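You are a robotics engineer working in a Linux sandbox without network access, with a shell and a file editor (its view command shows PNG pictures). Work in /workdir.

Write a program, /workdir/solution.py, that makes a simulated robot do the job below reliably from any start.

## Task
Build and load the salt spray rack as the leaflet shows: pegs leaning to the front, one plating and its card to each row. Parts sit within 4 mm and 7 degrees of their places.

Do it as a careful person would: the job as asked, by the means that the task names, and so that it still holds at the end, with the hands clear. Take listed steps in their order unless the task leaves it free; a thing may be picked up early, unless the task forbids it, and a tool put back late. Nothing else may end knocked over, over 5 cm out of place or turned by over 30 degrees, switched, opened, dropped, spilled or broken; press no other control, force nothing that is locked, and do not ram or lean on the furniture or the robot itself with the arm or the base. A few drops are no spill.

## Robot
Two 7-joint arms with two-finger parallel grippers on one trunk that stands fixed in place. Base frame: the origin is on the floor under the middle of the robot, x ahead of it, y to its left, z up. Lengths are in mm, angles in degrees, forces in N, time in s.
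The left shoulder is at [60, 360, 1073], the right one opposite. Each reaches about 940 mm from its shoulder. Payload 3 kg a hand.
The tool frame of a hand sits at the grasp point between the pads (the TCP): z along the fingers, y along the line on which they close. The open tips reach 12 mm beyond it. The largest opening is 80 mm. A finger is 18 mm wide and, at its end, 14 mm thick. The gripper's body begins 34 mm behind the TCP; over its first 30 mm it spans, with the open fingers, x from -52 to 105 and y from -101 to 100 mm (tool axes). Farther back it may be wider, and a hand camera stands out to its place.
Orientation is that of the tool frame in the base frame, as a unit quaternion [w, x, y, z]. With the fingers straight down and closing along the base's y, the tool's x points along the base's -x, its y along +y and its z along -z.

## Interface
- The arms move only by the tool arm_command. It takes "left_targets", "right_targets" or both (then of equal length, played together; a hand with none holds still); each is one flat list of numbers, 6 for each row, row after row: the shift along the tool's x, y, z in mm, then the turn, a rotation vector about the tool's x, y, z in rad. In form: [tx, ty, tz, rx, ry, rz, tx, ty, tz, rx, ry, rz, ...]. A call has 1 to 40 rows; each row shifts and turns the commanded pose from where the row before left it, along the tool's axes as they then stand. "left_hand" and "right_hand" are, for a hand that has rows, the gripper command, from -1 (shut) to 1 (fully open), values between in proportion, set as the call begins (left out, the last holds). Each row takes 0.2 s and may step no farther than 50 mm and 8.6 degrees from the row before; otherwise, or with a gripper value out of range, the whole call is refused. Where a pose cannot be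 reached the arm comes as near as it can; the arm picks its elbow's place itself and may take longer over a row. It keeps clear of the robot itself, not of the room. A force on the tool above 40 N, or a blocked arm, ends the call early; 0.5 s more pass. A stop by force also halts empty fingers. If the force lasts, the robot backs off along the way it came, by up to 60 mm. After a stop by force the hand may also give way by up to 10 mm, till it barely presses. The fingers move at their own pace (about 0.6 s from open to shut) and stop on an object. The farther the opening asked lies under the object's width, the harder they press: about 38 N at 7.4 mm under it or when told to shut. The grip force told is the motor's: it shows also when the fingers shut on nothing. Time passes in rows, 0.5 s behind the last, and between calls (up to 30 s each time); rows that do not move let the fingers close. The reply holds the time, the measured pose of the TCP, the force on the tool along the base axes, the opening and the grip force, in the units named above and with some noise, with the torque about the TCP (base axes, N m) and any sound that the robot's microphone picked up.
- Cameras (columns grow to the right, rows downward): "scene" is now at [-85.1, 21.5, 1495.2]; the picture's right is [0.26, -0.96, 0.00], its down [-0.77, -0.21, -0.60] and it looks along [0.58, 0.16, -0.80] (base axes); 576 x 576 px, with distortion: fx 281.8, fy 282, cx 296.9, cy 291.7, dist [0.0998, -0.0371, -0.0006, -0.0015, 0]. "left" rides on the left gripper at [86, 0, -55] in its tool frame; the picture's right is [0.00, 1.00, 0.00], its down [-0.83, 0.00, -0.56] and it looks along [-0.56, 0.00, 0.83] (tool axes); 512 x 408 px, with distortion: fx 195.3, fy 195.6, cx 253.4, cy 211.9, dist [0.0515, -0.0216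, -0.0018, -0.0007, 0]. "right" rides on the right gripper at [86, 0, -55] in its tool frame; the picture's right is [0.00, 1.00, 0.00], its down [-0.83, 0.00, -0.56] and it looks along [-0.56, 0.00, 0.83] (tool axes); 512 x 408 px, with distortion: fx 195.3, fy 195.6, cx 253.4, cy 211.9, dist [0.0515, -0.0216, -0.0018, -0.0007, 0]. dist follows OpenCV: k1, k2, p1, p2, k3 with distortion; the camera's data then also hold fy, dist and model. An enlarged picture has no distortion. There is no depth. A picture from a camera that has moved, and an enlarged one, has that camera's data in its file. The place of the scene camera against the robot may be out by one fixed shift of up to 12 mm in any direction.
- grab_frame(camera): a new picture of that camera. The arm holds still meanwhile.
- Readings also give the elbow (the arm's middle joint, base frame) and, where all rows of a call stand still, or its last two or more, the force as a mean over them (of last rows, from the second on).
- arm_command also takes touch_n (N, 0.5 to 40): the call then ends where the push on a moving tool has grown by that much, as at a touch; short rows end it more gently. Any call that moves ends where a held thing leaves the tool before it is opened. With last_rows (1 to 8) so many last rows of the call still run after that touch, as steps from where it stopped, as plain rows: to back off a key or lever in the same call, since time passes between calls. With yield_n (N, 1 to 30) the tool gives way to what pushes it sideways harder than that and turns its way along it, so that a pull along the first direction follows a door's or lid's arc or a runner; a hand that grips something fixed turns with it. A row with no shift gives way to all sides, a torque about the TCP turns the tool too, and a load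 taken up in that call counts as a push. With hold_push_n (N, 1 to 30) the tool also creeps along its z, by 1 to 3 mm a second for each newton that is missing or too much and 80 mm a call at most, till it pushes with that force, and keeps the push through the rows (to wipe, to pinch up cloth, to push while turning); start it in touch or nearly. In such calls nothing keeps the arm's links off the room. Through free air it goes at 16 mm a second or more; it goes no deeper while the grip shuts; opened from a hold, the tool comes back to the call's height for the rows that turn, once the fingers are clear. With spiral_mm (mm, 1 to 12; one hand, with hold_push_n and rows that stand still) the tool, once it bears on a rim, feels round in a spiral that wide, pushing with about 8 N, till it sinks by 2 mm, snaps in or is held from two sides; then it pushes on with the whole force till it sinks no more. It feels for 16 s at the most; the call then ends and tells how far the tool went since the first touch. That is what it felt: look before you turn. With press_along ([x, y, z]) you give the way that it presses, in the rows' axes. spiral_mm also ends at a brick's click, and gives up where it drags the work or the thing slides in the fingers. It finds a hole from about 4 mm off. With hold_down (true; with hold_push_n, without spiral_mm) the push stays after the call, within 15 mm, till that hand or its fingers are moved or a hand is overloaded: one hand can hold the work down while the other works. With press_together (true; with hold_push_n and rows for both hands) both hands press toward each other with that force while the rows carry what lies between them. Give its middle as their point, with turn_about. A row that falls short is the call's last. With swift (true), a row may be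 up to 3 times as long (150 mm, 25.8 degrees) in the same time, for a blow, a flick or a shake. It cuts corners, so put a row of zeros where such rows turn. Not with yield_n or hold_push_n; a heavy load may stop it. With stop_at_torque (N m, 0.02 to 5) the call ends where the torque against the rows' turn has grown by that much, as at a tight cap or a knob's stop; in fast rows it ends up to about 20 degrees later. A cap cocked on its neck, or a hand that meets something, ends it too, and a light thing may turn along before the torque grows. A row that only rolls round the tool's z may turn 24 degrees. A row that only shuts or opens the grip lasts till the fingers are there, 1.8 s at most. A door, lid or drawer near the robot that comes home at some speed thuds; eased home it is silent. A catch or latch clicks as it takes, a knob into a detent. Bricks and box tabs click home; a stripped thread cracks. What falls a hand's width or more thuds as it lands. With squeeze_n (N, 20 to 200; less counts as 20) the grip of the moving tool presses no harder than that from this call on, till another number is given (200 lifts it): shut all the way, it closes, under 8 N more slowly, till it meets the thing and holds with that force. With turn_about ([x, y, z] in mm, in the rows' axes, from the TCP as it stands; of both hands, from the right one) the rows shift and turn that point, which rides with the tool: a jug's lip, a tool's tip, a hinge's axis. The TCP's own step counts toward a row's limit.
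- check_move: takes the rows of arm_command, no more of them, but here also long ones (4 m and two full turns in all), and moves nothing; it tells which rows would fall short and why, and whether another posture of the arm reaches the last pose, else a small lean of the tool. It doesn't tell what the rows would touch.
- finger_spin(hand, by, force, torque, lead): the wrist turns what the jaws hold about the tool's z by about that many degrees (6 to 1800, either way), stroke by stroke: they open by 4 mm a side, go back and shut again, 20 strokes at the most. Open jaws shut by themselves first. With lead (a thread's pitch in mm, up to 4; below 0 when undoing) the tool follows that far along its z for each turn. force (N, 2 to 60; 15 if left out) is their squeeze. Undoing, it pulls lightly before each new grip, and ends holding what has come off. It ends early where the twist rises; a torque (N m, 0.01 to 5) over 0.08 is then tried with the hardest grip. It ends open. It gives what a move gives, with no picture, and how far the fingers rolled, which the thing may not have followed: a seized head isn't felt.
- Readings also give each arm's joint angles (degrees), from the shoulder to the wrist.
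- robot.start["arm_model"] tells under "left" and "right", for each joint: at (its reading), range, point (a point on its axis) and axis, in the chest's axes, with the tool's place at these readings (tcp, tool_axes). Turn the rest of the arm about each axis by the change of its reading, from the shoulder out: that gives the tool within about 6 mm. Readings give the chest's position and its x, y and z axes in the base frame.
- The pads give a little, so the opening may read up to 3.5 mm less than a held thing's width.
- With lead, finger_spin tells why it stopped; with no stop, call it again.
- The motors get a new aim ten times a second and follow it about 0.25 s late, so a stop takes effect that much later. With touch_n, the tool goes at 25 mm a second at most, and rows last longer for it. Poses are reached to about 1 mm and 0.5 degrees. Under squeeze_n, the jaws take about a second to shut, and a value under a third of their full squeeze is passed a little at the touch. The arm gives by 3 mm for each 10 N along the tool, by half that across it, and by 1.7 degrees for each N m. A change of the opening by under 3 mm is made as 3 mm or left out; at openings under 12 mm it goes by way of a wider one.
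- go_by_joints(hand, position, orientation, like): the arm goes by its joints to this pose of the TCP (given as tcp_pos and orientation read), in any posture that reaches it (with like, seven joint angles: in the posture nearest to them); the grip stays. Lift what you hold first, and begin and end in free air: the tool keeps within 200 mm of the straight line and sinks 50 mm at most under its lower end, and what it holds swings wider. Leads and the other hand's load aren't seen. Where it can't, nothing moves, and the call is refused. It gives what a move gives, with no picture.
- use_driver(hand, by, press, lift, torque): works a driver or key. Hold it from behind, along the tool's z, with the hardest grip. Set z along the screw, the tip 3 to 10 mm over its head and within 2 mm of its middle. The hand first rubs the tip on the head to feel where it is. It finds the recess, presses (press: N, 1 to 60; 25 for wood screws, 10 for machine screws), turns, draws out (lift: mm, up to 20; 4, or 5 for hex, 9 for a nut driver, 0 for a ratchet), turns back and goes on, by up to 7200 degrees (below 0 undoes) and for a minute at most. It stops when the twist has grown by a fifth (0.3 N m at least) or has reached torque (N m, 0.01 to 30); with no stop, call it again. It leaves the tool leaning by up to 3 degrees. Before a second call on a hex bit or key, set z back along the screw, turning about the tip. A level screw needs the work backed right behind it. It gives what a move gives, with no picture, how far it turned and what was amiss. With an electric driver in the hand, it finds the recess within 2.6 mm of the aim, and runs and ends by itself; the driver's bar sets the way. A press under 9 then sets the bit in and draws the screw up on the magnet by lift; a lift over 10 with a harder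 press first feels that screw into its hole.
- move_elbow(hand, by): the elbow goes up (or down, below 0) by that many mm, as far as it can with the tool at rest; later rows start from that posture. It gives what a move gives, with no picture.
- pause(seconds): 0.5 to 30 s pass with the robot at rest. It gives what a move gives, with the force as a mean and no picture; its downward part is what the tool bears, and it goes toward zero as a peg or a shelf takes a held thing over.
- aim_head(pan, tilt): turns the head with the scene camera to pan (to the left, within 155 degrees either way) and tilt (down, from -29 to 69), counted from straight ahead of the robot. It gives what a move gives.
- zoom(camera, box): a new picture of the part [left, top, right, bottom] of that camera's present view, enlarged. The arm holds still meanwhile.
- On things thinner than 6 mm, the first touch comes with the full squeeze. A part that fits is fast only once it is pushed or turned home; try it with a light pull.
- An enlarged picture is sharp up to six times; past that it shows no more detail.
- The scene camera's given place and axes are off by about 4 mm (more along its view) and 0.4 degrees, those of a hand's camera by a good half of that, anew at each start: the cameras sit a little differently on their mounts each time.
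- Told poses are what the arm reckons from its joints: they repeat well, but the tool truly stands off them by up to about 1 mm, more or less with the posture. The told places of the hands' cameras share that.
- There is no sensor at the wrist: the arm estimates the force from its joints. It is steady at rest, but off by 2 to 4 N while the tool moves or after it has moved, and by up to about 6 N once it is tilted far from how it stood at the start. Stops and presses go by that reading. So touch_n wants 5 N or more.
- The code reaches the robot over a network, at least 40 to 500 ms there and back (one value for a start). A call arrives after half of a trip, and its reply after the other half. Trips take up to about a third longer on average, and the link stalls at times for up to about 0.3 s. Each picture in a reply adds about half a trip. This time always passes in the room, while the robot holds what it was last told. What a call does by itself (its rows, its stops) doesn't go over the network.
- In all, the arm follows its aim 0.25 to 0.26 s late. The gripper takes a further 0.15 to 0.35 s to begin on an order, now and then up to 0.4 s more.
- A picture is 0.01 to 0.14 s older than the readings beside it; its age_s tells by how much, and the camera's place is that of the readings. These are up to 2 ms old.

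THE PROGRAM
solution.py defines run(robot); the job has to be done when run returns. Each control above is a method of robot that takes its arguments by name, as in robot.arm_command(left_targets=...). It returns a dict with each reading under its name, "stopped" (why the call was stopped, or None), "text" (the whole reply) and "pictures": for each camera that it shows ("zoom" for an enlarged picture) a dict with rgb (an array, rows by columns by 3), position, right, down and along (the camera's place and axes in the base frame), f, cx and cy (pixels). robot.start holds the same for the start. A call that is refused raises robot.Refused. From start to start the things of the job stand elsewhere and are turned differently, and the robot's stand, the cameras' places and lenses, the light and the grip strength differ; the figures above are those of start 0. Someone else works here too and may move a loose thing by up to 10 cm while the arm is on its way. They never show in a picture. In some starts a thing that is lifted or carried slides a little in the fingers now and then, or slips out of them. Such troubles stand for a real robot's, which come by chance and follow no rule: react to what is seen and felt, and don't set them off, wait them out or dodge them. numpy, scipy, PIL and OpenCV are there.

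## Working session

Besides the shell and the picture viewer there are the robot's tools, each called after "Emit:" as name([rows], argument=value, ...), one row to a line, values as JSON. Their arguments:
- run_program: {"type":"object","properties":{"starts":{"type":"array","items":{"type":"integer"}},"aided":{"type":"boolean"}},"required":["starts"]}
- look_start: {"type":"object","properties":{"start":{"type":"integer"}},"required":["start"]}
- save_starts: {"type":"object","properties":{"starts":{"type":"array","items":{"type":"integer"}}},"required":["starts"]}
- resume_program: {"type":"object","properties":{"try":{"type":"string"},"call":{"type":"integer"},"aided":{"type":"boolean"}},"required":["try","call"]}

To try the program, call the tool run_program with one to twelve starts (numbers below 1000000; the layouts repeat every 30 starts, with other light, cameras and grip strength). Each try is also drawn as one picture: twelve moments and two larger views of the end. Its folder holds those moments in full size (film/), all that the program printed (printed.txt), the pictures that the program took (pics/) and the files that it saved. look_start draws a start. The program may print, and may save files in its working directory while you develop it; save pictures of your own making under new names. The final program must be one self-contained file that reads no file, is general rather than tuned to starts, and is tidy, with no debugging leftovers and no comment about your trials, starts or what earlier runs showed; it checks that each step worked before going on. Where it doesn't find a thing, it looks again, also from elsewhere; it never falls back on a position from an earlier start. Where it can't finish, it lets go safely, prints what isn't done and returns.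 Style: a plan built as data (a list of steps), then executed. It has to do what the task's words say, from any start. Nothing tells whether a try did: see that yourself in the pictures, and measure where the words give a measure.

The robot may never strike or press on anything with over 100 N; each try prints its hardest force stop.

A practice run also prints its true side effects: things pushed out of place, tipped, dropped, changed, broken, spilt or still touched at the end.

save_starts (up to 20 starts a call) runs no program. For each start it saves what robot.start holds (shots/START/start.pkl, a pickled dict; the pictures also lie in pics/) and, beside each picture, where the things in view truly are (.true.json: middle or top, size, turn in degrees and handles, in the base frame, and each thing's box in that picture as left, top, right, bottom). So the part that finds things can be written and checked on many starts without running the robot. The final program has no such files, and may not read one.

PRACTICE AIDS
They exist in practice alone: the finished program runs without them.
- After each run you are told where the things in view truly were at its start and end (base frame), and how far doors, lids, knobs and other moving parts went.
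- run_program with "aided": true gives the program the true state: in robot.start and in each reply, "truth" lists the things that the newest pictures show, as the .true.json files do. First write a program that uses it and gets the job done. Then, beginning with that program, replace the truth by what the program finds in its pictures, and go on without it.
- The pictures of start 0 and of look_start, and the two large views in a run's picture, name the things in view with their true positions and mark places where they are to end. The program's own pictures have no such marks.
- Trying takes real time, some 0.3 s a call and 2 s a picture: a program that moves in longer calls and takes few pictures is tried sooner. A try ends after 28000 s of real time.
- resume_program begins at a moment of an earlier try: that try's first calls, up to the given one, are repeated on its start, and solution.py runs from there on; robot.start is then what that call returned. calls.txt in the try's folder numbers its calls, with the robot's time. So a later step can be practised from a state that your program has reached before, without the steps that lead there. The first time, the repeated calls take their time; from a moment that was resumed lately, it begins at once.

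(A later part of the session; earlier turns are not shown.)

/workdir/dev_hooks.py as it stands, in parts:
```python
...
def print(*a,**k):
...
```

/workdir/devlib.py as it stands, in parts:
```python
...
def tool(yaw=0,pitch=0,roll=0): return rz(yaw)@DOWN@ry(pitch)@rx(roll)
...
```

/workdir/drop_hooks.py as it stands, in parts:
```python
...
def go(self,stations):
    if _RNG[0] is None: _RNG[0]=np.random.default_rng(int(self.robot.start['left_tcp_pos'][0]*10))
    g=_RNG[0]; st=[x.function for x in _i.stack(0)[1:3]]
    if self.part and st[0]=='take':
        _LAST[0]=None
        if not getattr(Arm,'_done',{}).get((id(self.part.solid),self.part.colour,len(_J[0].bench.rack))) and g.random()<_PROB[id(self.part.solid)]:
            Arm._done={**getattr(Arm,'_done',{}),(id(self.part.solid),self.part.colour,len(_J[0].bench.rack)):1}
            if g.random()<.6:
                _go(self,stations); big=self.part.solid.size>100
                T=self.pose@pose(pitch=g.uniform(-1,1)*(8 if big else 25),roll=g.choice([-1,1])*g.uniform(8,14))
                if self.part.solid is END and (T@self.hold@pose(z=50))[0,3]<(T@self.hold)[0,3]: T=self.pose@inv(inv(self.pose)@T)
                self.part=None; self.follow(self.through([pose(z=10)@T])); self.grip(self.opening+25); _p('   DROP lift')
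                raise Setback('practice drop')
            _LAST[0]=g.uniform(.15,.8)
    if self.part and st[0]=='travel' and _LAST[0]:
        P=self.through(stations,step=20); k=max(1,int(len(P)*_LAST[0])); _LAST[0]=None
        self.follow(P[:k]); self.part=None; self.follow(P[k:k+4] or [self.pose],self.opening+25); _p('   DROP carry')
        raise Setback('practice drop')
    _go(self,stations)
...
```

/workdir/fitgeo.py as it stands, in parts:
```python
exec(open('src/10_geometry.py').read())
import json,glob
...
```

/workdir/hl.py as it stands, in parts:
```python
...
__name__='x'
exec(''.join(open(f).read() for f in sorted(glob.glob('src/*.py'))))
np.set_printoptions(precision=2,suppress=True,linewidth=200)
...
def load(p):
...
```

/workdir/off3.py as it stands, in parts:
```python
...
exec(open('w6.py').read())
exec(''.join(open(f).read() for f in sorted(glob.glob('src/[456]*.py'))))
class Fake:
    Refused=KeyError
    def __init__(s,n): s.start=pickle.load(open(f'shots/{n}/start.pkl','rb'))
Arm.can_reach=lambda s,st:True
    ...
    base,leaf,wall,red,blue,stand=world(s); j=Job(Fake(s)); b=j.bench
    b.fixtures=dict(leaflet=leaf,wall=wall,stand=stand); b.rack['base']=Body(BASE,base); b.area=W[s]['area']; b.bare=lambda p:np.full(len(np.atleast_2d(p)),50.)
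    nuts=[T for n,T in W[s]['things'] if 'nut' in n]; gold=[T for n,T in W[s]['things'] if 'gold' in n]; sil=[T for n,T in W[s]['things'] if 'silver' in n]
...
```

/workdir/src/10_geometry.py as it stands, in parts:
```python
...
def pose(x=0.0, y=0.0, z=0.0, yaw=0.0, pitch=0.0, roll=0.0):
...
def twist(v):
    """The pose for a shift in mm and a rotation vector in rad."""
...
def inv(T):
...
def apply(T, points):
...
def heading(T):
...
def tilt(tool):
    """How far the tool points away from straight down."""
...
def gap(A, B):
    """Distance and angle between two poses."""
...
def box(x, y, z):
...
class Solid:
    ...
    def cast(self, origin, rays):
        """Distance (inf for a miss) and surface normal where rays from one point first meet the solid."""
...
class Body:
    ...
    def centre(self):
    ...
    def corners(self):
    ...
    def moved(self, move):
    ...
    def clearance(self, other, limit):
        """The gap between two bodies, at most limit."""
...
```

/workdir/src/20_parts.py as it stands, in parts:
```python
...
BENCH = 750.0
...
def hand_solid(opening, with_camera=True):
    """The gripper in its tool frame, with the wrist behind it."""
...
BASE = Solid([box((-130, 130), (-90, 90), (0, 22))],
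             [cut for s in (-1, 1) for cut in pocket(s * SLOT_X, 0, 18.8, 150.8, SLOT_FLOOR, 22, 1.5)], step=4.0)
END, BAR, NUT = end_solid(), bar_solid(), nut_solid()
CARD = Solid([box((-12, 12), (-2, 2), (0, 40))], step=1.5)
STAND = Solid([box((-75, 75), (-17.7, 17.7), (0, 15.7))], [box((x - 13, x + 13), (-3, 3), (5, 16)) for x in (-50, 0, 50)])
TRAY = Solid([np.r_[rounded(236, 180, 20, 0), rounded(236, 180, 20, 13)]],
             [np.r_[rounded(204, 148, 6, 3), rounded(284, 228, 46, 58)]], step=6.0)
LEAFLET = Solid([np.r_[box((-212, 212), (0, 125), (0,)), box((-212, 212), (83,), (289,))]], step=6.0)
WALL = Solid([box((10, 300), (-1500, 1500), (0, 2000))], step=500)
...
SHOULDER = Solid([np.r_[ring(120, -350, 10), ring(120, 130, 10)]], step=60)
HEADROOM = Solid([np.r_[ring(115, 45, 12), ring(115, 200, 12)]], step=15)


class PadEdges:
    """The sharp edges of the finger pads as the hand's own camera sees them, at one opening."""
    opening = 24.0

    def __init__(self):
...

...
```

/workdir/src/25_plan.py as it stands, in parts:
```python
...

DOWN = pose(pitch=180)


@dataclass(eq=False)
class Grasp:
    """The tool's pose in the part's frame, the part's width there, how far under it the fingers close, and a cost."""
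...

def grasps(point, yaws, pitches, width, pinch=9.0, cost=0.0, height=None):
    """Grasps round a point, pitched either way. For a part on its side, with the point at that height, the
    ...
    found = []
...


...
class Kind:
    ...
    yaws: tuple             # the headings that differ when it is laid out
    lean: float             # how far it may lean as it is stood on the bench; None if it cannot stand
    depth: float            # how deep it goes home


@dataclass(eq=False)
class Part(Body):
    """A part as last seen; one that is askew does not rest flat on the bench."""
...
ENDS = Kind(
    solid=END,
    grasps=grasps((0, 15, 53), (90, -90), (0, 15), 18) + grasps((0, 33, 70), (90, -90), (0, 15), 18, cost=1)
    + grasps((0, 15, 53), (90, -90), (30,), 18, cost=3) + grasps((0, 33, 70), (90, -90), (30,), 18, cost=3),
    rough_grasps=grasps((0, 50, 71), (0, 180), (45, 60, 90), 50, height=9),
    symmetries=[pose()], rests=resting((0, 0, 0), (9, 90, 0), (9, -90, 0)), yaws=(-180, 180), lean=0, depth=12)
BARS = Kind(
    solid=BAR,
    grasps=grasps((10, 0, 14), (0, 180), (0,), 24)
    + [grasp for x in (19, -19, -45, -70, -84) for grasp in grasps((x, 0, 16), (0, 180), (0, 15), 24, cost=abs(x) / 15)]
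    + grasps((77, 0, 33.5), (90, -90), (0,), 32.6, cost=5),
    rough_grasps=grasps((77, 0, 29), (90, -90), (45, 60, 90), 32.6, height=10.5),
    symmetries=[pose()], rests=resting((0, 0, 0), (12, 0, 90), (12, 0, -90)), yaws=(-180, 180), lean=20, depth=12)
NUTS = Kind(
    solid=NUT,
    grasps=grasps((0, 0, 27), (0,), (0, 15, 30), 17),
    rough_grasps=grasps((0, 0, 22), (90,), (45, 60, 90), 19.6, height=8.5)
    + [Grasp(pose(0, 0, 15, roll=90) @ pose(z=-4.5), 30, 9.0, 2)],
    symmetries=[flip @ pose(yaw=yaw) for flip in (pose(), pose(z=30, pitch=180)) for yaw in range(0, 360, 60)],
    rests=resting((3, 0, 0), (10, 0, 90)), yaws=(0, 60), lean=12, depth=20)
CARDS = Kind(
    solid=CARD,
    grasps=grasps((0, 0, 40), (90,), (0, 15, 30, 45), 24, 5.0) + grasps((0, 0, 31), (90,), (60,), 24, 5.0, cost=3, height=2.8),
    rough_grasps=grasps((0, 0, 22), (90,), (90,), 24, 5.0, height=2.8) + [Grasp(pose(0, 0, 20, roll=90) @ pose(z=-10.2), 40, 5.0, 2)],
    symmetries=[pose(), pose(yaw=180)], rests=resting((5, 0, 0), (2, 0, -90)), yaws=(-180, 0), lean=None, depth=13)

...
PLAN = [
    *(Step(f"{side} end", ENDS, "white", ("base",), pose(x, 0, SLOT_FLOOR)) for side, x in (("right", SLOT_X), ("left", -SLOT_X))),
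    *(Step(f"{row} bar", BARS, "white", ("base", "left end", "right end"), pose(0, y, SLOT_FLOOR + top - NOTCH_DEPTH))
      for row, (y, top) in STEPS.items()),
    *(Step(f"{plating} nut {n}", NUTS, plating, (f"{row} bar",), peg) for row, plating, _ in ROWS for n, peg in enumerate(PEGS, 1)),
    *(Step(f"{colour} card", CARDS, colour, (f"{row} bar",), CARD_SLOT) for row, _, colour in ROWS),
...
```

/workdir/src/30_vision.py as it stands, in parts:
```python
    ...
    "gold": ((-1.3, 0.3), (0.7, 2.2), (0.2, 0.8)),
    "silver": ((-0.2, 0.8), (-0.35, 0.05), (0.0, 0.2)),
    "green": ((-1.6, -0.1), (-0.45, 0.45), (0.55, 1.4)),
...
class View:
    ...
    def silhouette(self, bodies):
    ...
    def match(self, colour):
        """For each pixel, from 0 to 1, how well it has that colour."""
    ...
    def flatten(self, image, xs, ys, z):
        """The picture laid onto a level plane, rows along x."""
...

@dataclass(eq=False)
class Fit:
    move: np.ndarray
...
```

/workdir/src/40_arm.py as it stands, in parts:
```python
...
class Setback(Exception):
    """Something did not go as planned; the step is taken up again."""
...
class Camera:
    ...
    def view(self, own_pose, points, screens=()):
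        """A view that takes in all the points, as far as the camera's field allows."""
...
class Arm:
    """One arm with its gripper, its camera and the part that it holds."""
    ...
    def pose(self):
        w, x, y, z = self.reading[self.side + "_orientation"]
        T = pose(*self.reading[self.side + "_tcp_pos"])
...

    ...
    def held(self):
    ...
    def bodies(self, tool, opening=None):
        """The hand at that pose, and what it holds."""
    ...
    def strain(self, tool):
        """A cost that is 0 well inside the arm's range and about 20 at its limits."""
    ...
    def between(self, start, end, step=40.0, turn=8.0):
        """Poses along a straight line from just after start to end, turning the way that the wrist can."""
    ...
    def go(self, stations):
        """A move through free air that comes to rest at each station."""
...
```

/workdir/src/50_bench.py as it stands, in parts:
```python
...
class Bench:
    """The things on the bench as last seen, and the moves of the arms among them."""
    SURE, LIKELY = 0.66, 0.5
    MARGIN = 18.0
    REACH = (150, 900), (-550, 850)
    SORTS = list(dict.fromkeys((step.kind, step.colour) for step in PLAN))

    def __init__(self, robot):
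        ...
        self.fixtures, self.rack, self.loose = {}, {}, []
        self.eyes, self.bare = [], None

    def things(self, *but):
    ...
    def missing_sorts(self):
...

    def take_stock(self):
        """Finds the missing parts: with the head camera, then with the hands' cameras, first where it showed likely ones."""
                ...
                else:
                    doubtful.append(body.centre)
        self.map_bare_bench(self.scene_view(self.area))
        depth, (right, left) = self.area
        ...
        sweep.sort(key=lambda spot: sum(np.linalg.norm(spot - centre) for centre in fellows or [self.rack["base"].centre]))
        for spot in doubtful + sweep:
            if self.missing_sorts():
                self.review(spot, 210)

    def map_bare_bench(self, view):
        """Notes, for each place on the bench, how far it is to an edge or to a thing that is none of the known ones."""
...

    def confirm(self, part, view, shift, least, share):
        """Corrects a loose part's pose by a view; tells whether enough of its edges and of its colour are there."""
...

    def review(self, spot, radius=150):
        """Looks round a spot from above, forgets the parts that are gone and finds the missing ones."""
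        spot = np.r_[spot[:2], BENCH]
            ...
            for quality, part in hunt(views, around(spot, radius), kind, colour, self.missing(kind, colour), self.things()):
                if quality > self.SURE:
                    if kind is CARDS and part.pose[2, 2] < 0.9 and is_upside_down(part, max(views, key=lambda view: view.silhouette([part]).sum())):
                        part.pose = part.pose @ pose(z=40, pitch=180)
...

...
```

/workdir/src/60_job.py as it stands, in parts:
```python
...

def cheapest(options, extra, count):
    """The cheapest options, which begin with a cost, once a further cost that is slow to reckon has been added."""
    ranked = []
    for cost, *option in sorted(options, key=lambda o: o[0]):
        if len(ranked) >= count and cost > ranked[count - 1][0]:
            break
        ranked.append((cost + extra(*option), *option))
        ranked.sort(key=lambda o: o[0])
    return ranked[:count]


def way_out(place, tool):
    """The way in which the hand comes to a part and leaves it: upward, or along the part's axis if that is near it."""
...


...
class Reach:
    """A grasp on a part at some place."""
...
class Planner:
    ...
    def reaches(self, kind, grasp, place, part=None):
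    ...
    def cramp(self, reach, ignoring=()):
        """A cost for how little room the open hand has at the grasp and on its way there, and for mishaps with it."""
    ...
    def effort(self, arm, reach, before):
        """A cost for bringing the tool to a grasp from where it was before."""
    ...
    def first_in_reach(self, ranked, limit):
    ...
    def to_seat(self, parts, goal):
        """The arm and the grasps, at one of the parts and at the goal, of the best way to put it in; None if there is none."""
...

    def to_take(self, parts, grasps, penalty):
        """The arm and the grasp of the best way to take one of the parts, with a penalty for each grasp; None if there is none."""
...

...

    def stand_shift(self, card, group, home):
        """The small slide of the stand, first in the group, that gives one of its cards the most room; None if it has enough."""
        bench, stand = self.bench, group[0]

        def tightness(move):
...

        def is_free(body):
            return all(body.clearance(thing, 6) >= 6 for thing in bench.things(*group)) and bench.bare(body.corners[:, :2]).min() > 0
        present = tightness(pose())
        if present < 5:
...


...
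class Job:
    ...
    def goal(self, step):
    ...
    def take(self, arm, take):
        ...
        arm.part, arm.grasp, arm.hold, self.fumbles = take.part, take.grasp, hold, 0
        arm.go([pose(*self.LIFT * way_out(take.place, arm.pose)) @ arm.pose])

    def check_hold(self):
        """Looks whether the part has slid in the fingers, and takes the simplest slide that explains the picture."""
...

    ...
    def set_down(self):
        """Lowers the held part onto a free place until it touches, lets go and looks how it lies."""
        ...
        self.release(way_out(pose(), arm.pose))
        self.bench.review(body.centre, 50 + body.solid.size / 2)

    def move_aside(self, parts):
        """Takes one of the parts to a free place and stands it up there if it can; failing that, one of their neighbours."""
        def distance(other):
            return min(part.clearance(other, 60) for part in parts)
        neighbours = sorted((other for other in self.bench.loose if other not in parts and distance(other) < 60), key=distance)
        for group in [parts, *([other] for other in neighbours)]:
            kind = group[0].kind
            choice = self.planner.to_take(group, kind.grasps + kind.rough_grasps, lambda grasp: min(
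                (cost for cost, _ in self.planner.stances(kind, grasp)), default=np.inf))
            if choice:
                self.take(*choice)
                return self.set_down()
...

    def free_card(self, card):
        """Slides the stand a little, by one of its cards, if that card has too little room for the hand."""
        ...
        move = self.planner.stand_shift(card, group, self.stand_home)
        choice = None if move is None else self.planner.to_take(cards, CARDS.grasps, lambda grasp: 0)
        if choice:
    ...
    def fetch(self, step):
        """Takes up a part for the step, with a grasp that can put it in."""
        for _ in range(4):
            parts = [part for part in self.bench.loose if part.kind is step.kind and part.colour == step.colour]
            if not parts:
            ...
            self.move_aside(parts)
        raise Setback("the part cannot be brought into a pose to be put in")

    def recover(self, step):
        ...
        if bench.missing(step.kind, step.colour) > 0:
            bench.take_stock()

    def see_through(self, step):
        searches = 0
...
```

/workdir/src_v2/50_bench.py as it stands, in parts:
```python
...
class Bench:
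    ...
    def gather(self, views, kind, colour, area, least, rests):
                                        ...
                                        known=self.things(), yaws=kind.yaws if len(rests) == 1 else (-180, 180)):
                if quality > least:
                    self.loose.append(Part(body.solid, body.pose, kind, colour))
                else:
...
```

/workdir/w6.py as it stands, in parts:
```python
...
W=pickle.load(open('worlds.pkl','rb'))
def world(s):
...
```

```bash
cd /workdir && cp -r src src_v3 && cat > ed.py <<'EOF'
def sub(path,old,new):
    s=open(path).read(); assert s.count(old)==1,(path,old,s.count(old)); open(path,'w').write(s.replace(old,new))
def cut(path,a,b,new):
    s=open(path).read(); i=s.index(a); j=s.index(b,i); open(path,'w').write(s[:i]+new+s[j:])
G,P,PL,V,A,B,J=('src/'+n for n in ('10_geometry.py','20_parts.py','25_plan.py','30_vision.py','40_arm.py','50_bench.py','60_job.py'))
EOF
python3 - <<'EOF'
exec(open('ed.py').read())
cut(V,'    "silver": (','}\n','''    "silver": ((-0.55, 0.8), (-0.35, 0.05), (0.0, 0.2)),
    "green": ((-1.6, 0.1), (-0.25, 0.6), (0.3, 1.4)),
    "red": ((-1.6, 0.1), (0.6, 2.4), (-1.0, -0.12)),
    "blue": ((-1.6, 0.1), (-2.0, -0.45), (-0.35, 0.15)),
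''')
cut(PL,'def grasps(','@dataclass(eq=False)\nclass Kind','''def both_ways(angles):
    return sorted({*angles, *(-angle for angle in angles)})


def grasps(point, yaws, pitches, width, pinch=9.0, cost=0.0):
    """Grasps from above on a part that stands, pitched either way round a point."""
    return [Grasp(pose(*point, yaw) @ DOWN @ pose(pitch=pitch), width, pinch, cost) for yaw in yaws for pitch in both_ways(pitches)]


def side_grasps(point, ups, closing, pitches, width, height, pinch=9.0, cost=0.0):
    """Grasps on a part that lies with one of these axes up and the point at that height; the tips just clear the ground."""
    found = []
    for up, sign, pitch in itertools.product(ups, (1, -1), both_ways(pitches)):
        frame, slant = pose(*point), np.radians(abs(pitch))
        frame[:3, :3] = np.c_[sign * np.cross(closing, up), sign * np.array(closing), up]
        back = 12 + (9 * np.sin(slant) + 1 - height) / np.cos(slant)
        found.append(Grasp(frame @ DOWN @ pose(pitch=pitch) @ pose(z=-back), width, pinch, cost))
    return found


''')
sub(PL,'DOWN = pose(pitch=180)\n','DOWN = pose(pitch=180)\nX, Y, Z = np.eye(3)\n')
sub(PL,'    rough_grasps=grasps((0, 50, 71), (0, 180), (45, 60, 90), 50, height=9),\n','''    rough_grasps=side_grasps((0, 50, 71), (X, -X), Y, (0, 30, 45), 50, 9)
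    + side_grasps((0, 12, 30), (X, -X), Z, (0, 20), 60, 9) + side_grasps((0, -38, 20), (X, -X), Z, (0, 20), 40, 9, cost=2),
''')
sub(PL,'grasps((77, 0, 29), (90, -90), (45, 60, 90), 32.6, height=10.5),','side_grasps((77, 0, 29), (Y, -Y), X, (0, 30, 45), 32.6, 10.5),')
cut(PL,'    rough_grasps=grasps((0, 0, 22), (90,), (45','    symmetries=[flip','''    rough_grasps=side_grasps((0, 0, 22), (Y,), X, (0, 30, 45), 19.6, 8.5) + side_grasps((0, 0, 15), (Y,), Z, (0, 20), 30, 8.5, cost=2),
''')
cut(PL,'    grasps=grasps((0, 0, 40), (90,), (0, 15','    symmetries=[pose(), pose(yaw=180)]','''    grasps=grasps((0, 0, 40), (90,), (0, 15, 30, 45), 24, 5.0) + side_grasps((0, 0, 31), (Y,), X, (30,), 24, 2.8, 5.0, cost=3),
    rough_grasps=side_grasps((0, 0, 20), (Y,), X, (0, 15, 30), 24, 2.8, 5.0) + side_grasps((0, 0, 20), (Y,), Z, (0, 15, 30), 40, 2.8, 5.0, cost=2),
''')

# free places
sub(B,'''        self.eyes, self.bare = [], None
''','''        self.eyes, self.bare = [], None
''')
cut(B,'    def map_bare_bench','    def confirm','''    def grid(self):
        return [np.arange(low, high, self.CELL) for low, high in self.area]

    def map_bare_bench(self, view):
        """Notes which cells of the bench hold nothing but known things."""
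        known = view.silhouette([thing for thing in self.things() if thing.solid is not WALL])
        bare = view.flatten(np.maximum(view.match("bench"), known), *self.grid(), BENCH) > 0.5
        self.bare = ndimage.binary_closing(bare, iterations=2)

    def level_ground(self, *but):
        """A function that tells for places on the bench how far it is to the nearest edge of the bench or of anything on it."""
        free = self.bare.copy()
        for thing in self.things(*but):
            points = apply(thing.pose, thing.solid.points[thing.solid.points[:, 2] <= thing.solid.high[2]])
            cells = np.rint((points[:, :2] - [low for low, _ in self.area]) / self.CELL).astype(int)
            free[tuple(cells[((cells >= 0) & (cells < free.shape)).all(1)].T)] = False
        return RegularGridInterpolator(self.grid(), self.CELL * ndimage.distance_transform_edt(free), bounds_error=False, fill_value=0)

    def ground_under(self, x, y):
        """The known thing that lies at a place, if any, and the height of what one would set a part on there."""
        eye = np.array([x, y, BENCH + 1000])
        for thing in self.things():
            depth = thing.solid.cast(apply(inv(thing.pose), eye), -thing.pose[2:3, :3])[0][0]
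            if depth < 1000:
                return thing, eye[2] - depth
        return None, BENCH

''')
sub(B,"    MARGIN = 18.0\n","    MARGIN, CELL = 18.0, 5.0\n")
sub(B,'''    def review(self, spot, radius=150):
''','''    def review(self, spot, radius=150, least=SURE):
''')
sub(B,'''                if quality > self.SURE:
                    if kind is CARDS''','''                if quality > least:
                    if kind is CARDS''')
sub(B,'''                    doubtful.append(body.centre)
''','''                    doubtful.append((body.centre, 60 + kind.solid.size / 2))
''')
sub(B,'''        for spot in doubtful + sweep:
            if self.missing_sorts():
                self.review(spot, 210)
''','''        if "stand" in self.fixtures and any(kind is CARDS for kind, _ in self.missing_sorts()):
            doubtful.append((self.fixtures["stand"].centre, 110))
        for spot, radius in doubtful + [(spot, 210) for spot in sweep]:
            if self.missing_sorts():
                self.review(spot, radius, least)
''')
sub(B,'    def take_stock(self):','    def take_stock(self, least=SURE):')

cut(J,'def cheapest(','def way_out','''def cheapest(options, extra, count):
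    """The cheapest options, which begin with a cost, once a further cost that is slow to reckon has been added."""
    ranked = []
    for cost, *option in sorted(options, key=lambda o: o[0])[:500]:
        if len(ranked) >= count and cost > ranked[count - 1][0]:
            break
        ranked.append((cost + extra(*option), *option))
        ranked.sort(key=lambda o: o[0])
    return ranked[:count]


''')
cut(J,'    def to_take(','    def stand_shift','''    def to_take(self, parts, grasps):
        """The arm and the grasp of the best way to take one of the parts; None if there is none."""
        options = [(grasp.cost + self.detour(part.kind, grasp) + self.effort(arm, take, arm.pose), arm, take)
                   for part, grasp, arm in itertools.product(parts, grasps, self.bench.arms)
                   for take in self.reaches(part.kind, grasp, part.pose, part)]
        return self.first_in_reach(cheapest(options, lambda arm, take: self.cramp(take), 10), 1.5 * self.AFFORDABLE)

    def in_the_way(self, parts):
        """The loose parts that keep the hand from the best grasp on one of the parts."""
        kind, others = parts[0].kind, [other for other in self.bench.loose if other not in parts]
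        options = [(self.promise(kind, take), take) for part in parts for take in self.all_reaches(kind, part.pose, part)]
        for _, take in cheapest(options, lambda take: self.cramp(take, others), 1):
            hand = Body(hand_solid(round(take.grasp.width + 7)), take.tool)
            return [other for other in others if hand.clearance(other, 3) < 3]
        return []

    def all_reaches(self, kind, place, part=None):
        return [reach for grasp in kind.grasps + kind.rough_grasps for reach in self.reaches(kind, grasp, place, part)]

    def promise(self, kind, take):
        """A cost for a grasp that is still to come, with whichever arm suits it."""
        return take.grasp.cost + take.slant + self.detour(kind, take.grasp) + min(arm.strain(take.tool) for arm in self.bench.arms)

    @functools.cache
    def detour(self, kind, grasp):
        """A cost for the setting down that a grasp needs before the part can be put in."""
        if grasp in kind.grasps and self.reaches(kind, grasp, pose()):
            return 0
        return min((cost for cost, *_ in self.stances(kind, grasp)), default=np.inf)

    def stances(self, kind, grasp):
        """The ways to set a part down over the origin from that grasp, best first: a cost, the grasp, and how the part will rest."""
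        found, hand = [], hand_solid(round(grasp.width + 7))

        def lowered(place):
            body = Body(kind.solid, place)
            return pose(*-body.centre[:2], -body.corners[:, 2].min()) @ place
        for rest, lean, symmetry in itertools.product(kind.rests[kind.lean is None:], both_ways((0, kind.lean or 0)), kind.symmetries):
            reach = Reach(lowered(rest @ symmetry @ grasp.pose @ pose(pitch=lean) @ inv(grasp.pose)), grasp)
            if tilt(reach.tool) < self.STEEPEST:
                room = self.bench.top.clearance(Body(hand, pose(500, 0, BENCH) @ reach.tool), 8)
                if room > -0.5:
                    cost = 25 * (rest is not kind.rests[0]) + abs(lean) / 6 + reach.slant + (8 - room) / 2
                    found.append((cost, reach, lowered(rest @ symmetry)))
        return sorted(found, key=lambda f: f[0])

    def to_bench(self, arm):
        """The grasp at the best free place for what the arm holds: one from which it can be taken up well again."""
        bench, kind = self.bench, arm.part.kind
        _, stance, rest = [*self.stances(kind, Grasp(inv(arm.hold), arm.grasp.width, 0, 0)), *self.stances(kind, arm.grasp)][0]
        outline = apply(rest, kind.solid.points[::len(kind.solid.points) // 60 + 1])
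        spots = box(*(np.arange(low + 30, high - 20, 24) for low, high in bench.area), (0,))[:, :2]
        distance_to_edge, options = bench.level_ground(), []
        rooms = {yaw: distance_to_edge(spots[:, None] + apply(pose(yaw=yaw), outline)[:, :2]).min(1) for yaw in range(0, 360, 30)}
        for n in np.flatnonzero(np.max([*rooms.values()], axis=0) > 8):
            ground, z = bench.ground_under(*spots[n])
            if ground is None or ground.solid in (TRAY, BASE):
                cost = sum(np.linalg.norm(spots[n] - body.centre[:2]) for body in (arm.held, bench.rack["base"])) / 100
                cost += max(0, bench.area[0][0] + 90 - spots[n, 0]) / 10 - 4 * (kind is NUTS and ground is not None and ground.solid is TRAY)
                for yaw in (yaw for yaw in rooms if rooms[yaw][n] > 8):
                    there = pose(*spots[n], z, yaw)
                    put = Reach(there @ stance.place, stance.grasp)
                    options.append((cost + max(0, 35 - rooms[yaw][n]) / 4 + self.effort(arm, put, arm.pose), put, there @ rest))

        def next_grasp(place):
            takes = [(self.promise(kind, take), take) for take in self.all_reaches(kind, place)]
            return min((cost for cost, _ in cheapest(takes, self.cramp, 1)), default=np.inf)

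        def crowding(put, _):
            return self.cramp(put) + 100 * (min(Body(kind.solid, pose(z=3) @ put.place).clearance(thing, 1) for thing in bench.things()) < 1)
        roomy = cheapest(options, crowding, 150)
        ranked = cheapest(roomy, lambda put, place: next_grasp(place), 10)
        choice = self.first_in_reach([(cost, arm, put) for cost, put, _ in ranked], 3 * self.AFFORDABLE)
        if choice is None:
            raise Setback("there is no free place on the bench")
        return choice[1]

''')
sub(J,'''        def is_free(body):
            return all(body.clearance(thing, 6) >= 6 for thing in bench.things(*group)) and bench.bare(body.corners[:, :2]).min() > 0
''','''        def is_free(body):
            return all(body.clearance(thing, 6) >= 6 for thing in bench.things(*group)) and distance_to_edge(body.corners[:, :2]).min() > 0
''')
sub(J,'''        bench, stand = self.bench, group[0]
''','''        bench, stand, distance_to_edge = self.bench, group[0], self.bench.level_ground(*self.bench.things())
''')
sub(J,"self.planner.to_take(cards, CARDS.grasps, lambda grasp: 0)","self.planner.to_take(cards, CARDS.grasps)")
cut(J,'''        arm.go([pose(*self.LIFT * way_out''','    def check_hold','''        self.lift(way_out(take.place, arm.pose))

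    def lift(self, up):
        """Lifts the held part; near an edge of the bench, it is drawn inward as soon as it is free."""
        arm, (front, back) = self.arm, self.bench.area[0]
        x, straight = arm.held.centre[0], pose(*self.LIFT * up) @ arm.pose
        top = pose(np.clip(front + 70 - x, 0, 20) - np.clip(x - back + 120, 0, 35)) @ straight
        for free in (pose(*height * up) @ arm.pose for height in (4, 10, 16, 22)):
            if gap(top, straight)[0] > 5 and all(self.bench.room(arm.bodies(T), 3) > 2 for T in arm.between(free, top, step=3)):
                return arm.go([free, top])
        arm.go([straight])

''')
sub(J,"        self.bench.review(body.centre, 50 + body.solid.size / 2)","        self.bench.review(body.centre, 50 + body.solid.size / 2, Bench.LIKELY)")
cut(J,'    def move_aside','    def free_card','''    def move_aside(self, parts):
        """Takes one of the parts to a free place and stands it up there if it can; failing that, a neighbour that hems it in."""
        choice = self.planner.to_take(parts, parts[0].kind.grasps + parts[0].kind.rough_grasps)
        for other in () if choice else self.planner.in_the_way(parts):
            choice = choice or self.planner.to_take([other], other.kind.grasps + other.kind.rough_grasps)
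        if choice is None:
            raise Setback("no grasp has room and reach")
        self.take(*choice)
        self.set_down()

''')
cut(J,'''        for _ in range(4):
            parts = [part for part in self.bench.loose''','        raise Setback("the part cannot be brought','''        seated = Body(step.kind.solid, self.goal(step))
        for _ in range(5):
            parts = [part for part in self.bench.loose if part.kind is step.kind and part.colour == step.colour]
            if not parts:
                raise Setback("no such part is in sight")
            blocking = [part for part in self.bench.loose if part.centre[2] > BENCH + 25 and part.clearance(seated, 14) < 14][:1]
            choice = None
            if set(blocking) <= set(parts):
                self.free_card(parts[0])
                choice = self.planner.to_seat(blocking or parts, seated.pose)
            if choice:
                arm, take, put = choice
                self.symmetry = inv(seated.pose) @ put.place
                return self.take(arm, take)
            self.move_aside(blocking or parts)
''')
sub(J,"            bench.take_stock()\n\n    def see_through","            bench.take_stock(min(Bench.SURE, self.least))\n\n    def see_through")
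cut(P,'HEADROOM =','\n\nclass PadEdges','')
EOF
sed -i 's/b.bare=lambda p:np.full(len(np.atleast_2d(p)),50.)/b.bare=np.ones([len(a) for a in b.grid()],bool); b.bare[[0,-1]]=False; b.bare[:,[0,-1]]=False; b.bare[:,b.grid()[1]>base[1,3]+400]=False/' off.py off3.py; sed -n 1,20p src/60_job.py | head -3; python3 - <<'EOF'
exec(open('/workdir/hl.py').read().replace("glob.glob('src","glob.glob('/workdir/src"))
for n,k in (('end',ENDS),('bar',BARS),('nut',NUTS),('card',CARDS)): print(n,len(k.grasps),len(k.rough_grasps),{round(np.linalg.det(g.pose),3) for g in k.rough_grasps})
EOF
```

```text
# ---------------------------------------------------------------- choosing grasps and places
end 20 44 {np.float64(1.0)}
bar 34 20 {np.float64(1.0)}
nut 5 16 {np.float64(1.0)}
card 11 20 {np.float64(1.0)}
```

```bash
cd /workdir && python3 - <<'EOF'
exec(open('ed.py').read())
sub(J,'''        if grasp in kind.grasps and self.reaches(kind, grasp, pose()):
            return 0
        return min((cost for cost, *_ in self.stances(kind, grasp)), default=np.inf)
''','''        return 0 if grasp in kind.grasps else min((cost for cost, *_ in self.stances(kind, grasp)), default=np.inf)
''')
sub(J,"itertools.product(kind.rests[kind.lean is None:], both_ways((0, kind.lean or 0)), kind.symmetries)","itertools.product(kind.rests, both_ways((0, kind.lean)), kind.symmetries)")
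sub(J,"cost = 25 * (rest is not kind.rests[0]) + abs(lean)","cost = 25 * ((rest is kind.rests[0]) == kind.topples) + abs(lean)")
sub(PL,'''    lean: float             # how far it may lean as it is stood on the bench; None if it cannot stand
    depth: float            # how deep it goes home
''','''    depth: float            # how deep it goes home
    lean: float = 0.0       # how far it may lean as it is stood on the bench
    topples: bool = False   # whether it is better laid down than stood up
''')
sub(PL,"lean=0, depth=12)","depth=12)"); sub(PL,"lean=20, depth=12)","depth=12, lean=20)"); sub(PL,"lean=12, depth=20)","depth=20, lean=12)"); sub(PL,"lean=None, depth=13)","depth=13, topples=True)")
EOF
cat > off4.py <<'EOF'
# offline check of recovery planning: off4.py kind starts...
import sys,time,pickle
__name__='x'
exec(open('w6.py').read())
exec(''.join(open(f).read() for f in sorted(glob.glob('src/[456]*.py'))))
class Fake:
    Refused=KeyError
    def __init__(s,n): s.start=pickle.load(open(f'shots/{n}/start.pkl','rb'))
Arm.can_reach=lambda s,st:True
Bench.call_on=lambda s,a:None
_c=cheapest; last=[0]
def cheapest(o,e,c):
    r=_c(o,e,c)
    if c==10 and r: last[0]=r[0][0]
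    return r
def make(s):
    base,leaf,wall,red,blue,stand=world(s); j=Job(Fake(s)); b=j.bench
    b.fixtures=dict(leaflet=leaf,wall=wall,stand=stand); b.rack['base']=Body(BASE,base); b.area=W[s]['area']
    b.bare=np.ones([len(a) for a in b.grid()],bool); b.bare[[0,-1]]=False; b.bare[:,[0,-1]]=False; b.bare[:,b.grid()[1]>base[1,3]+430]=False
    nuts=[T for n,T in W[s]['things'] if 'nut' in n]
    c=np.mean([T[:3,3] for T in nuts],0); yaw=heading(nuts[0])+90; T=pose(*c[:2],750,yaw)@pose(18.75,0); b.fixtures['tray']=Body(TRAY,T,'white')
    for n,P in W[s]['things']:
        if 'end' in n: b.loose.append(Part(END,P,'white',ENDS))
        if 'bar' in n: b.loose.append(Part(BAR,P,'white',BARS))
        if 'nut' in n: b.loose.append(Part(NUT,P,n.split()[0],NUTS))
    for x,y in ((75,50),(75,-50),(-25,0),(-75,0)): b.loose.append(Part(NUT,T@pose(x,y,3,30),'black',NUTS))
    for col,x in (('red',-50),('green',0),('blue',50)): b.loose.append(Part(CARD,stand.pose@pose(x,0,5),col,CARDS))
    return j,b
kind=globals()[sys.argv[1]]
for s in map(int,sys.argv[2:]):
  out=[]; t0=time.time()
  for trial in range(3):
    g=np.random.default_rng(s*10+trial); j,b=make(s)
    steps=[st for st in PLAN if st.kind is kind]; step=steps[g.integers(len(steps))] if kind is not ENDS else steps[1]
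    for st in PLAN[:PLAN.index(step)]:
        c=[p for p in b.loose if p.kind is st.kind and p.colour==st.colour]; b.loose.remove(c[g.integers(len(c))]); b.rack[st.name]=Part(st.kind.solid,j.goal(st),st.colour,st.kind)
    c=[p for p in b.loose if p.kind is kind and p.colour==step.colour]; p=c[0]
    for q in c: b.loose.remove(q)
    for _ in range(3000):
        rest=kind.rests[1+g.integers(len(kind.rests)-1)]; yaw=g.uniform(0,360) if kind in(NUTS,CARDS) else heading(p.pose)+g.normal()*12
        body=Body(kind.solid,pose(yaw=yaw)@rest); xy=p.centre[:2]+g.normal(size=2)*(25 if kind is NUTS else 35)
        body=body.moved(pose(*xy-body.centre[:2])); body=body.moved(pose(z=b.ground_under(*xy)[1]-body.corners[:,2].min()))
        if b.area[0][0]+5<xy[0]<b.area[0][1]-5 and all(body.moved(pose(z=.7)).clearance(t,1)>.3 for t in b.things()): break
    else: out.append('--'); continue
    p=Part(kind.solid,body.pose,p.colour,kind); b.loose.append(p); txt='[%.0f,%.0f'%(p.centre[0]-b.area[0][0],p.centre[2]-750)+']'
    for hop in range(5):
        ch=j.planner.to_seat([p],j.goal(step))
        if ch: txt+=f' seat{last[0]:.0f}'; break
        ch=j.planner.to_take([p],kind.grasps+kind.rough_grasps); tag=''
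        if not ch:
            txt+=f' no{last[0]:.0f}'
            for o in j.planner.in_the_way([p]): ch=ch or j.planner.to_take([o],o.kind.grasps+o.kind.rough_grasps); tag='N'
        if not ch: txt+=' FAIL'; break
        a,tk=ch; txt+=f' {tag}{a.side[0]}{last[0]:.0f}'; q=tk.part; b.loose.remove(q); q.pose=tk.place
        x,y,z,w=Rotation.from_matrix(tk.tool[:3,:3]).as_quat(); a.reading=dict(a.reading)|{a.side+'_tcp_pos':tk.tool[:3,3],a.side+'_orientation':[w,x,y,z]}
        a.part,a.grasp,a.hold=q,tk.grasp,inv(tk.grasp.pose)
        try: put=j.planner.to_bench(a)
        except Setback: txt+=f' NOPLACE{last[0]:.0f}'; break
        txt+=f'>{last[0]:.0f}'; a.part=None; P=put.place
        up=np.argmax(abs(P[2,:3])); ax=P[:3,up]*np.sign(P[2,up]); R=Rotation.align_vectors([(0,0,1)],[ax])[0].as_rotvec(); c0=Body(q.solid,P).centre
        q.pose=pose(*c0)@twist(np.r_[0,0,0,R])@pose(*-c0)@P; q.pose=pose(z=b.ground_under(*c0[:2])[1]-q.corners[:,2].min())@q.pose; b.loose.append(q)
    else: txt+=' LOOP'
    out.append(txt)
  print(s,' | '.join(out),'%.0fs'%(time.time()-t0),flush=True)
EOF
(python3 off4.py ENDS 5 7 8 9 11 25 1 2 > o1.txt 2>&1 & python3 off4.py CARDS 0 1 2 3 4 5 6 7 8 9 > o2.txt 2>&1; wait); cat o1.txt o2.txt
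```

```text
Still running in the background as job /tmp/bash_jobs.1000/090c48bc8484 (pid 5147).
```

```bash
cd /workdir && cat o1.txt o2.txt
```

```text
5 [38,9] l11>14 seat8 | [26,9] r33>20 r11>13 seat4 | [30,9] r33>20 r11>13 seat4 7s
7 [33,9] r37>22 r11>13 seat6 | [58,9] l18>12 seat8 | [88,9] l49>22 r14>11 seat11 7s
8 [21,9] r33>20 r11>14 seat5 | [30,9] l15>13 seat8 | [48,9] r33>20 l11>9 seat7 8s
9 [32,9] l14>15 seat4 | [25,9] r33>22 r11>15 seat8 | [8,9] r32>26 r11>12 seat8 8s
11 [36,9] r13>13 seat6 | [47,9] l31>21 l9>8 seat8 | [23,9] l10>12 seat7 6s
25 [9,9] l38>21 l11>7 seat5 | [31,9] r12>10 seat6 | [56,9] r35>23 l12>9 seat7 6s
1 [32,9] l14>12 seat11 | [52,9] l31>21 l10>6 seat7 | [37,9] l13>11 seat11 7s
2 [22,9] l11>11 seat20 | [27,9] l34>21 l10>7 seat7 | [8,9] l11>11 seat20 6s
0 [320,2] r14>21 r9>16 r8>16 r8>16 r8>16 LOOP | [327,18] no94 FAIL | [355,18] r13>19 seat29 81s
1 [319,2] no195 FAIL | [393,2] no241 Nr2>6 no239 FAIL | [414,2] no516 FAIL 5s
2 [384,18] r14>20 r9>16 r8>16 r8>16 r8>16 LOOP | [418,2] no385 Nr2>6 no384 FAIL | [422,2] no427 FAIL 78s
3 [408,18] no107 FAIL | [383,18] r24>21 seat27 | [319,2] r9>16 r8>15 r7>15 r7>15 r7>15 LOOP 86s
4 [346,2] no284 FAIL | [370,2] no204 FAIL | [337,2] no224 Nr2>5 no222 FAIL 5s
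5 [374,18] r13>19 r10>16 r8>16 r8>16 r8>16 LOOP | [399,18] no444 FAIL | [326,2] r15>18 r9>16 r8>16 r8>16 r8>16 LOOP 138s
6 [383,2] no339 FAIL | [416,2] no300 FAIL | [311,18] r13>17 r9>15 r8>15 r8>15 r8>15 LOOP 68s
```

```bash
cd /workdir && kill -- -$(cat /tmp/bash_jobs.1000/090c48bc8484/pid) 2>/dev/null; sed -n '1,/^kind=/p' off4.py | head -n -1 > off_base.py; cat > off5.py <<'EOF'
exec(open('off_base.py').read())
N={id(BASE):'base',id(END):'end',id(BAR):'bar',id(NUT):'nut',id(CARD):'card',id(STAND):'stand',id(LEAFLET):'leaflet',id(TRAY):'tray',id(SHOULDER):'shoulder'}
for s in (0,2,5):
    j,b=make(s); b.loose=[]
    for st in PLAN[:-3]: b.rack[st.name]=Part(st.kind.solid,j.goal(st),st.colour,st.kind)
    for st in PLAN[-3:]:
        for g in CARDS.grasps[7:]:
            for r in j.planner.reaches(CARDS,g,j.goal(st)):
                h=Body(hand_solid(31),r.tool); cl=sorted((round(h.clearance(t,12),1),N.get(id(t.solid),'wall')) for t in b.things()+b.shoulders)[:2]
                if r.tool[0,2]>0: print(s,st.name,(inv(j.goal(st))@r.tool)[:3,3].round(),'cam up' if r.tool[2,0]>0 else 'cam down',[round(a.strain(r.tool)) for a in b.arms],cl)
        b.rack[st.name]=Part(st.kind.solid,j.goal(st),st.colour,st.kind)
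EOF
python3 off5.py
```

```text
0 green card [ -0. -13.  39.] cam down [0, 0] [(np.float64(1.1), 'nut'), (np.float64(5.9), 'bar')]
0 green card [ -0. -13.  39.] cam up [0, 0] [(np.float64(1.1), 'nut'), (np.float64(7.7), 'bar')]
0 red card [ -0. -13.  39.] cam down [0, 0] [(np.float64(1.1), 'nut'), (np.float64(7.7), 'bar')]
0 red card [ -0. -13.  39.] cam up [0, 0] [(np.float64(1.1), 'nut'), (np.float64(7.7), 'bar')]
0 blue card [ -0. -13.  39.] cam down [0, 0] [(np.float64(1.1), 'nut'), (np.float64(7.7), 'bar')]
0 blue card [ -0. -13.  39.] cam up [0, 0] [(np.float64(1.1), 'nut'), (np.float64(7.7), 'bar')]
2 green card [  0. -13.  39.] cam down [0, 0] [(np.float64(1.1), 'nut'), (np.float64(5.9), 'bar')]
2 green card [  0. -13.  39.] cam up [0, 0] [(np.float64(1.1), 'nut'), (np.float64(7.7), 'bar')]
2 red card [  0. -13.  39.] cam down [0, 0] [(np.float64(1.1), 'nut'), (np.float64(7.7), 'bar')]
2 red card [  0. -13.  39.] cam up [0, 0] [(np.float64(1.1), 'nut'), (np.float64(7.7), 'bar')]
2 blue card [  0. -13.  39.] cam down [0, 0] [(np.float64(1.1), 'nut'), (np.float64(7.7), 'bar')]
2 blue card [  0. -13.  39.] cam up [0, 0] [(np.float64(1.1), 'nut'), (np.float64(7.7), 'bar')]
5 green card [  0. -13.  39.] cam down [0, 0] [(np.float64(1.1), 'nut'), (np.float64(5.9), 'bar')]
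5 green card [  0. -13.  39.] cam up [0, 0] [(np.float64(1.1), 'nut'), (np.float64(7.7), 'bar')]
5 red card [ -0. -13.  39.] cam down [1, 0] [(np.float64(1.1), 'nut'), (np.float64(7.7), 'bar')]
5 red card [ -0. -13.  39.] cam up [1, 0] [(np.float64(1.1), 'nut'), (np.float64(7.7), 'bar')]
5 blue card [ -0. -13.  39.] cam down [3, 0] [(np.float64(1.1), 'nut'), (np.float64(7.7), 'bar')]
5 blue card [ -0. -13.  39.] cam up [3, 0] [(np.float64(1.1), 'nut'), (np.float64(7.7), 'bar')]
```

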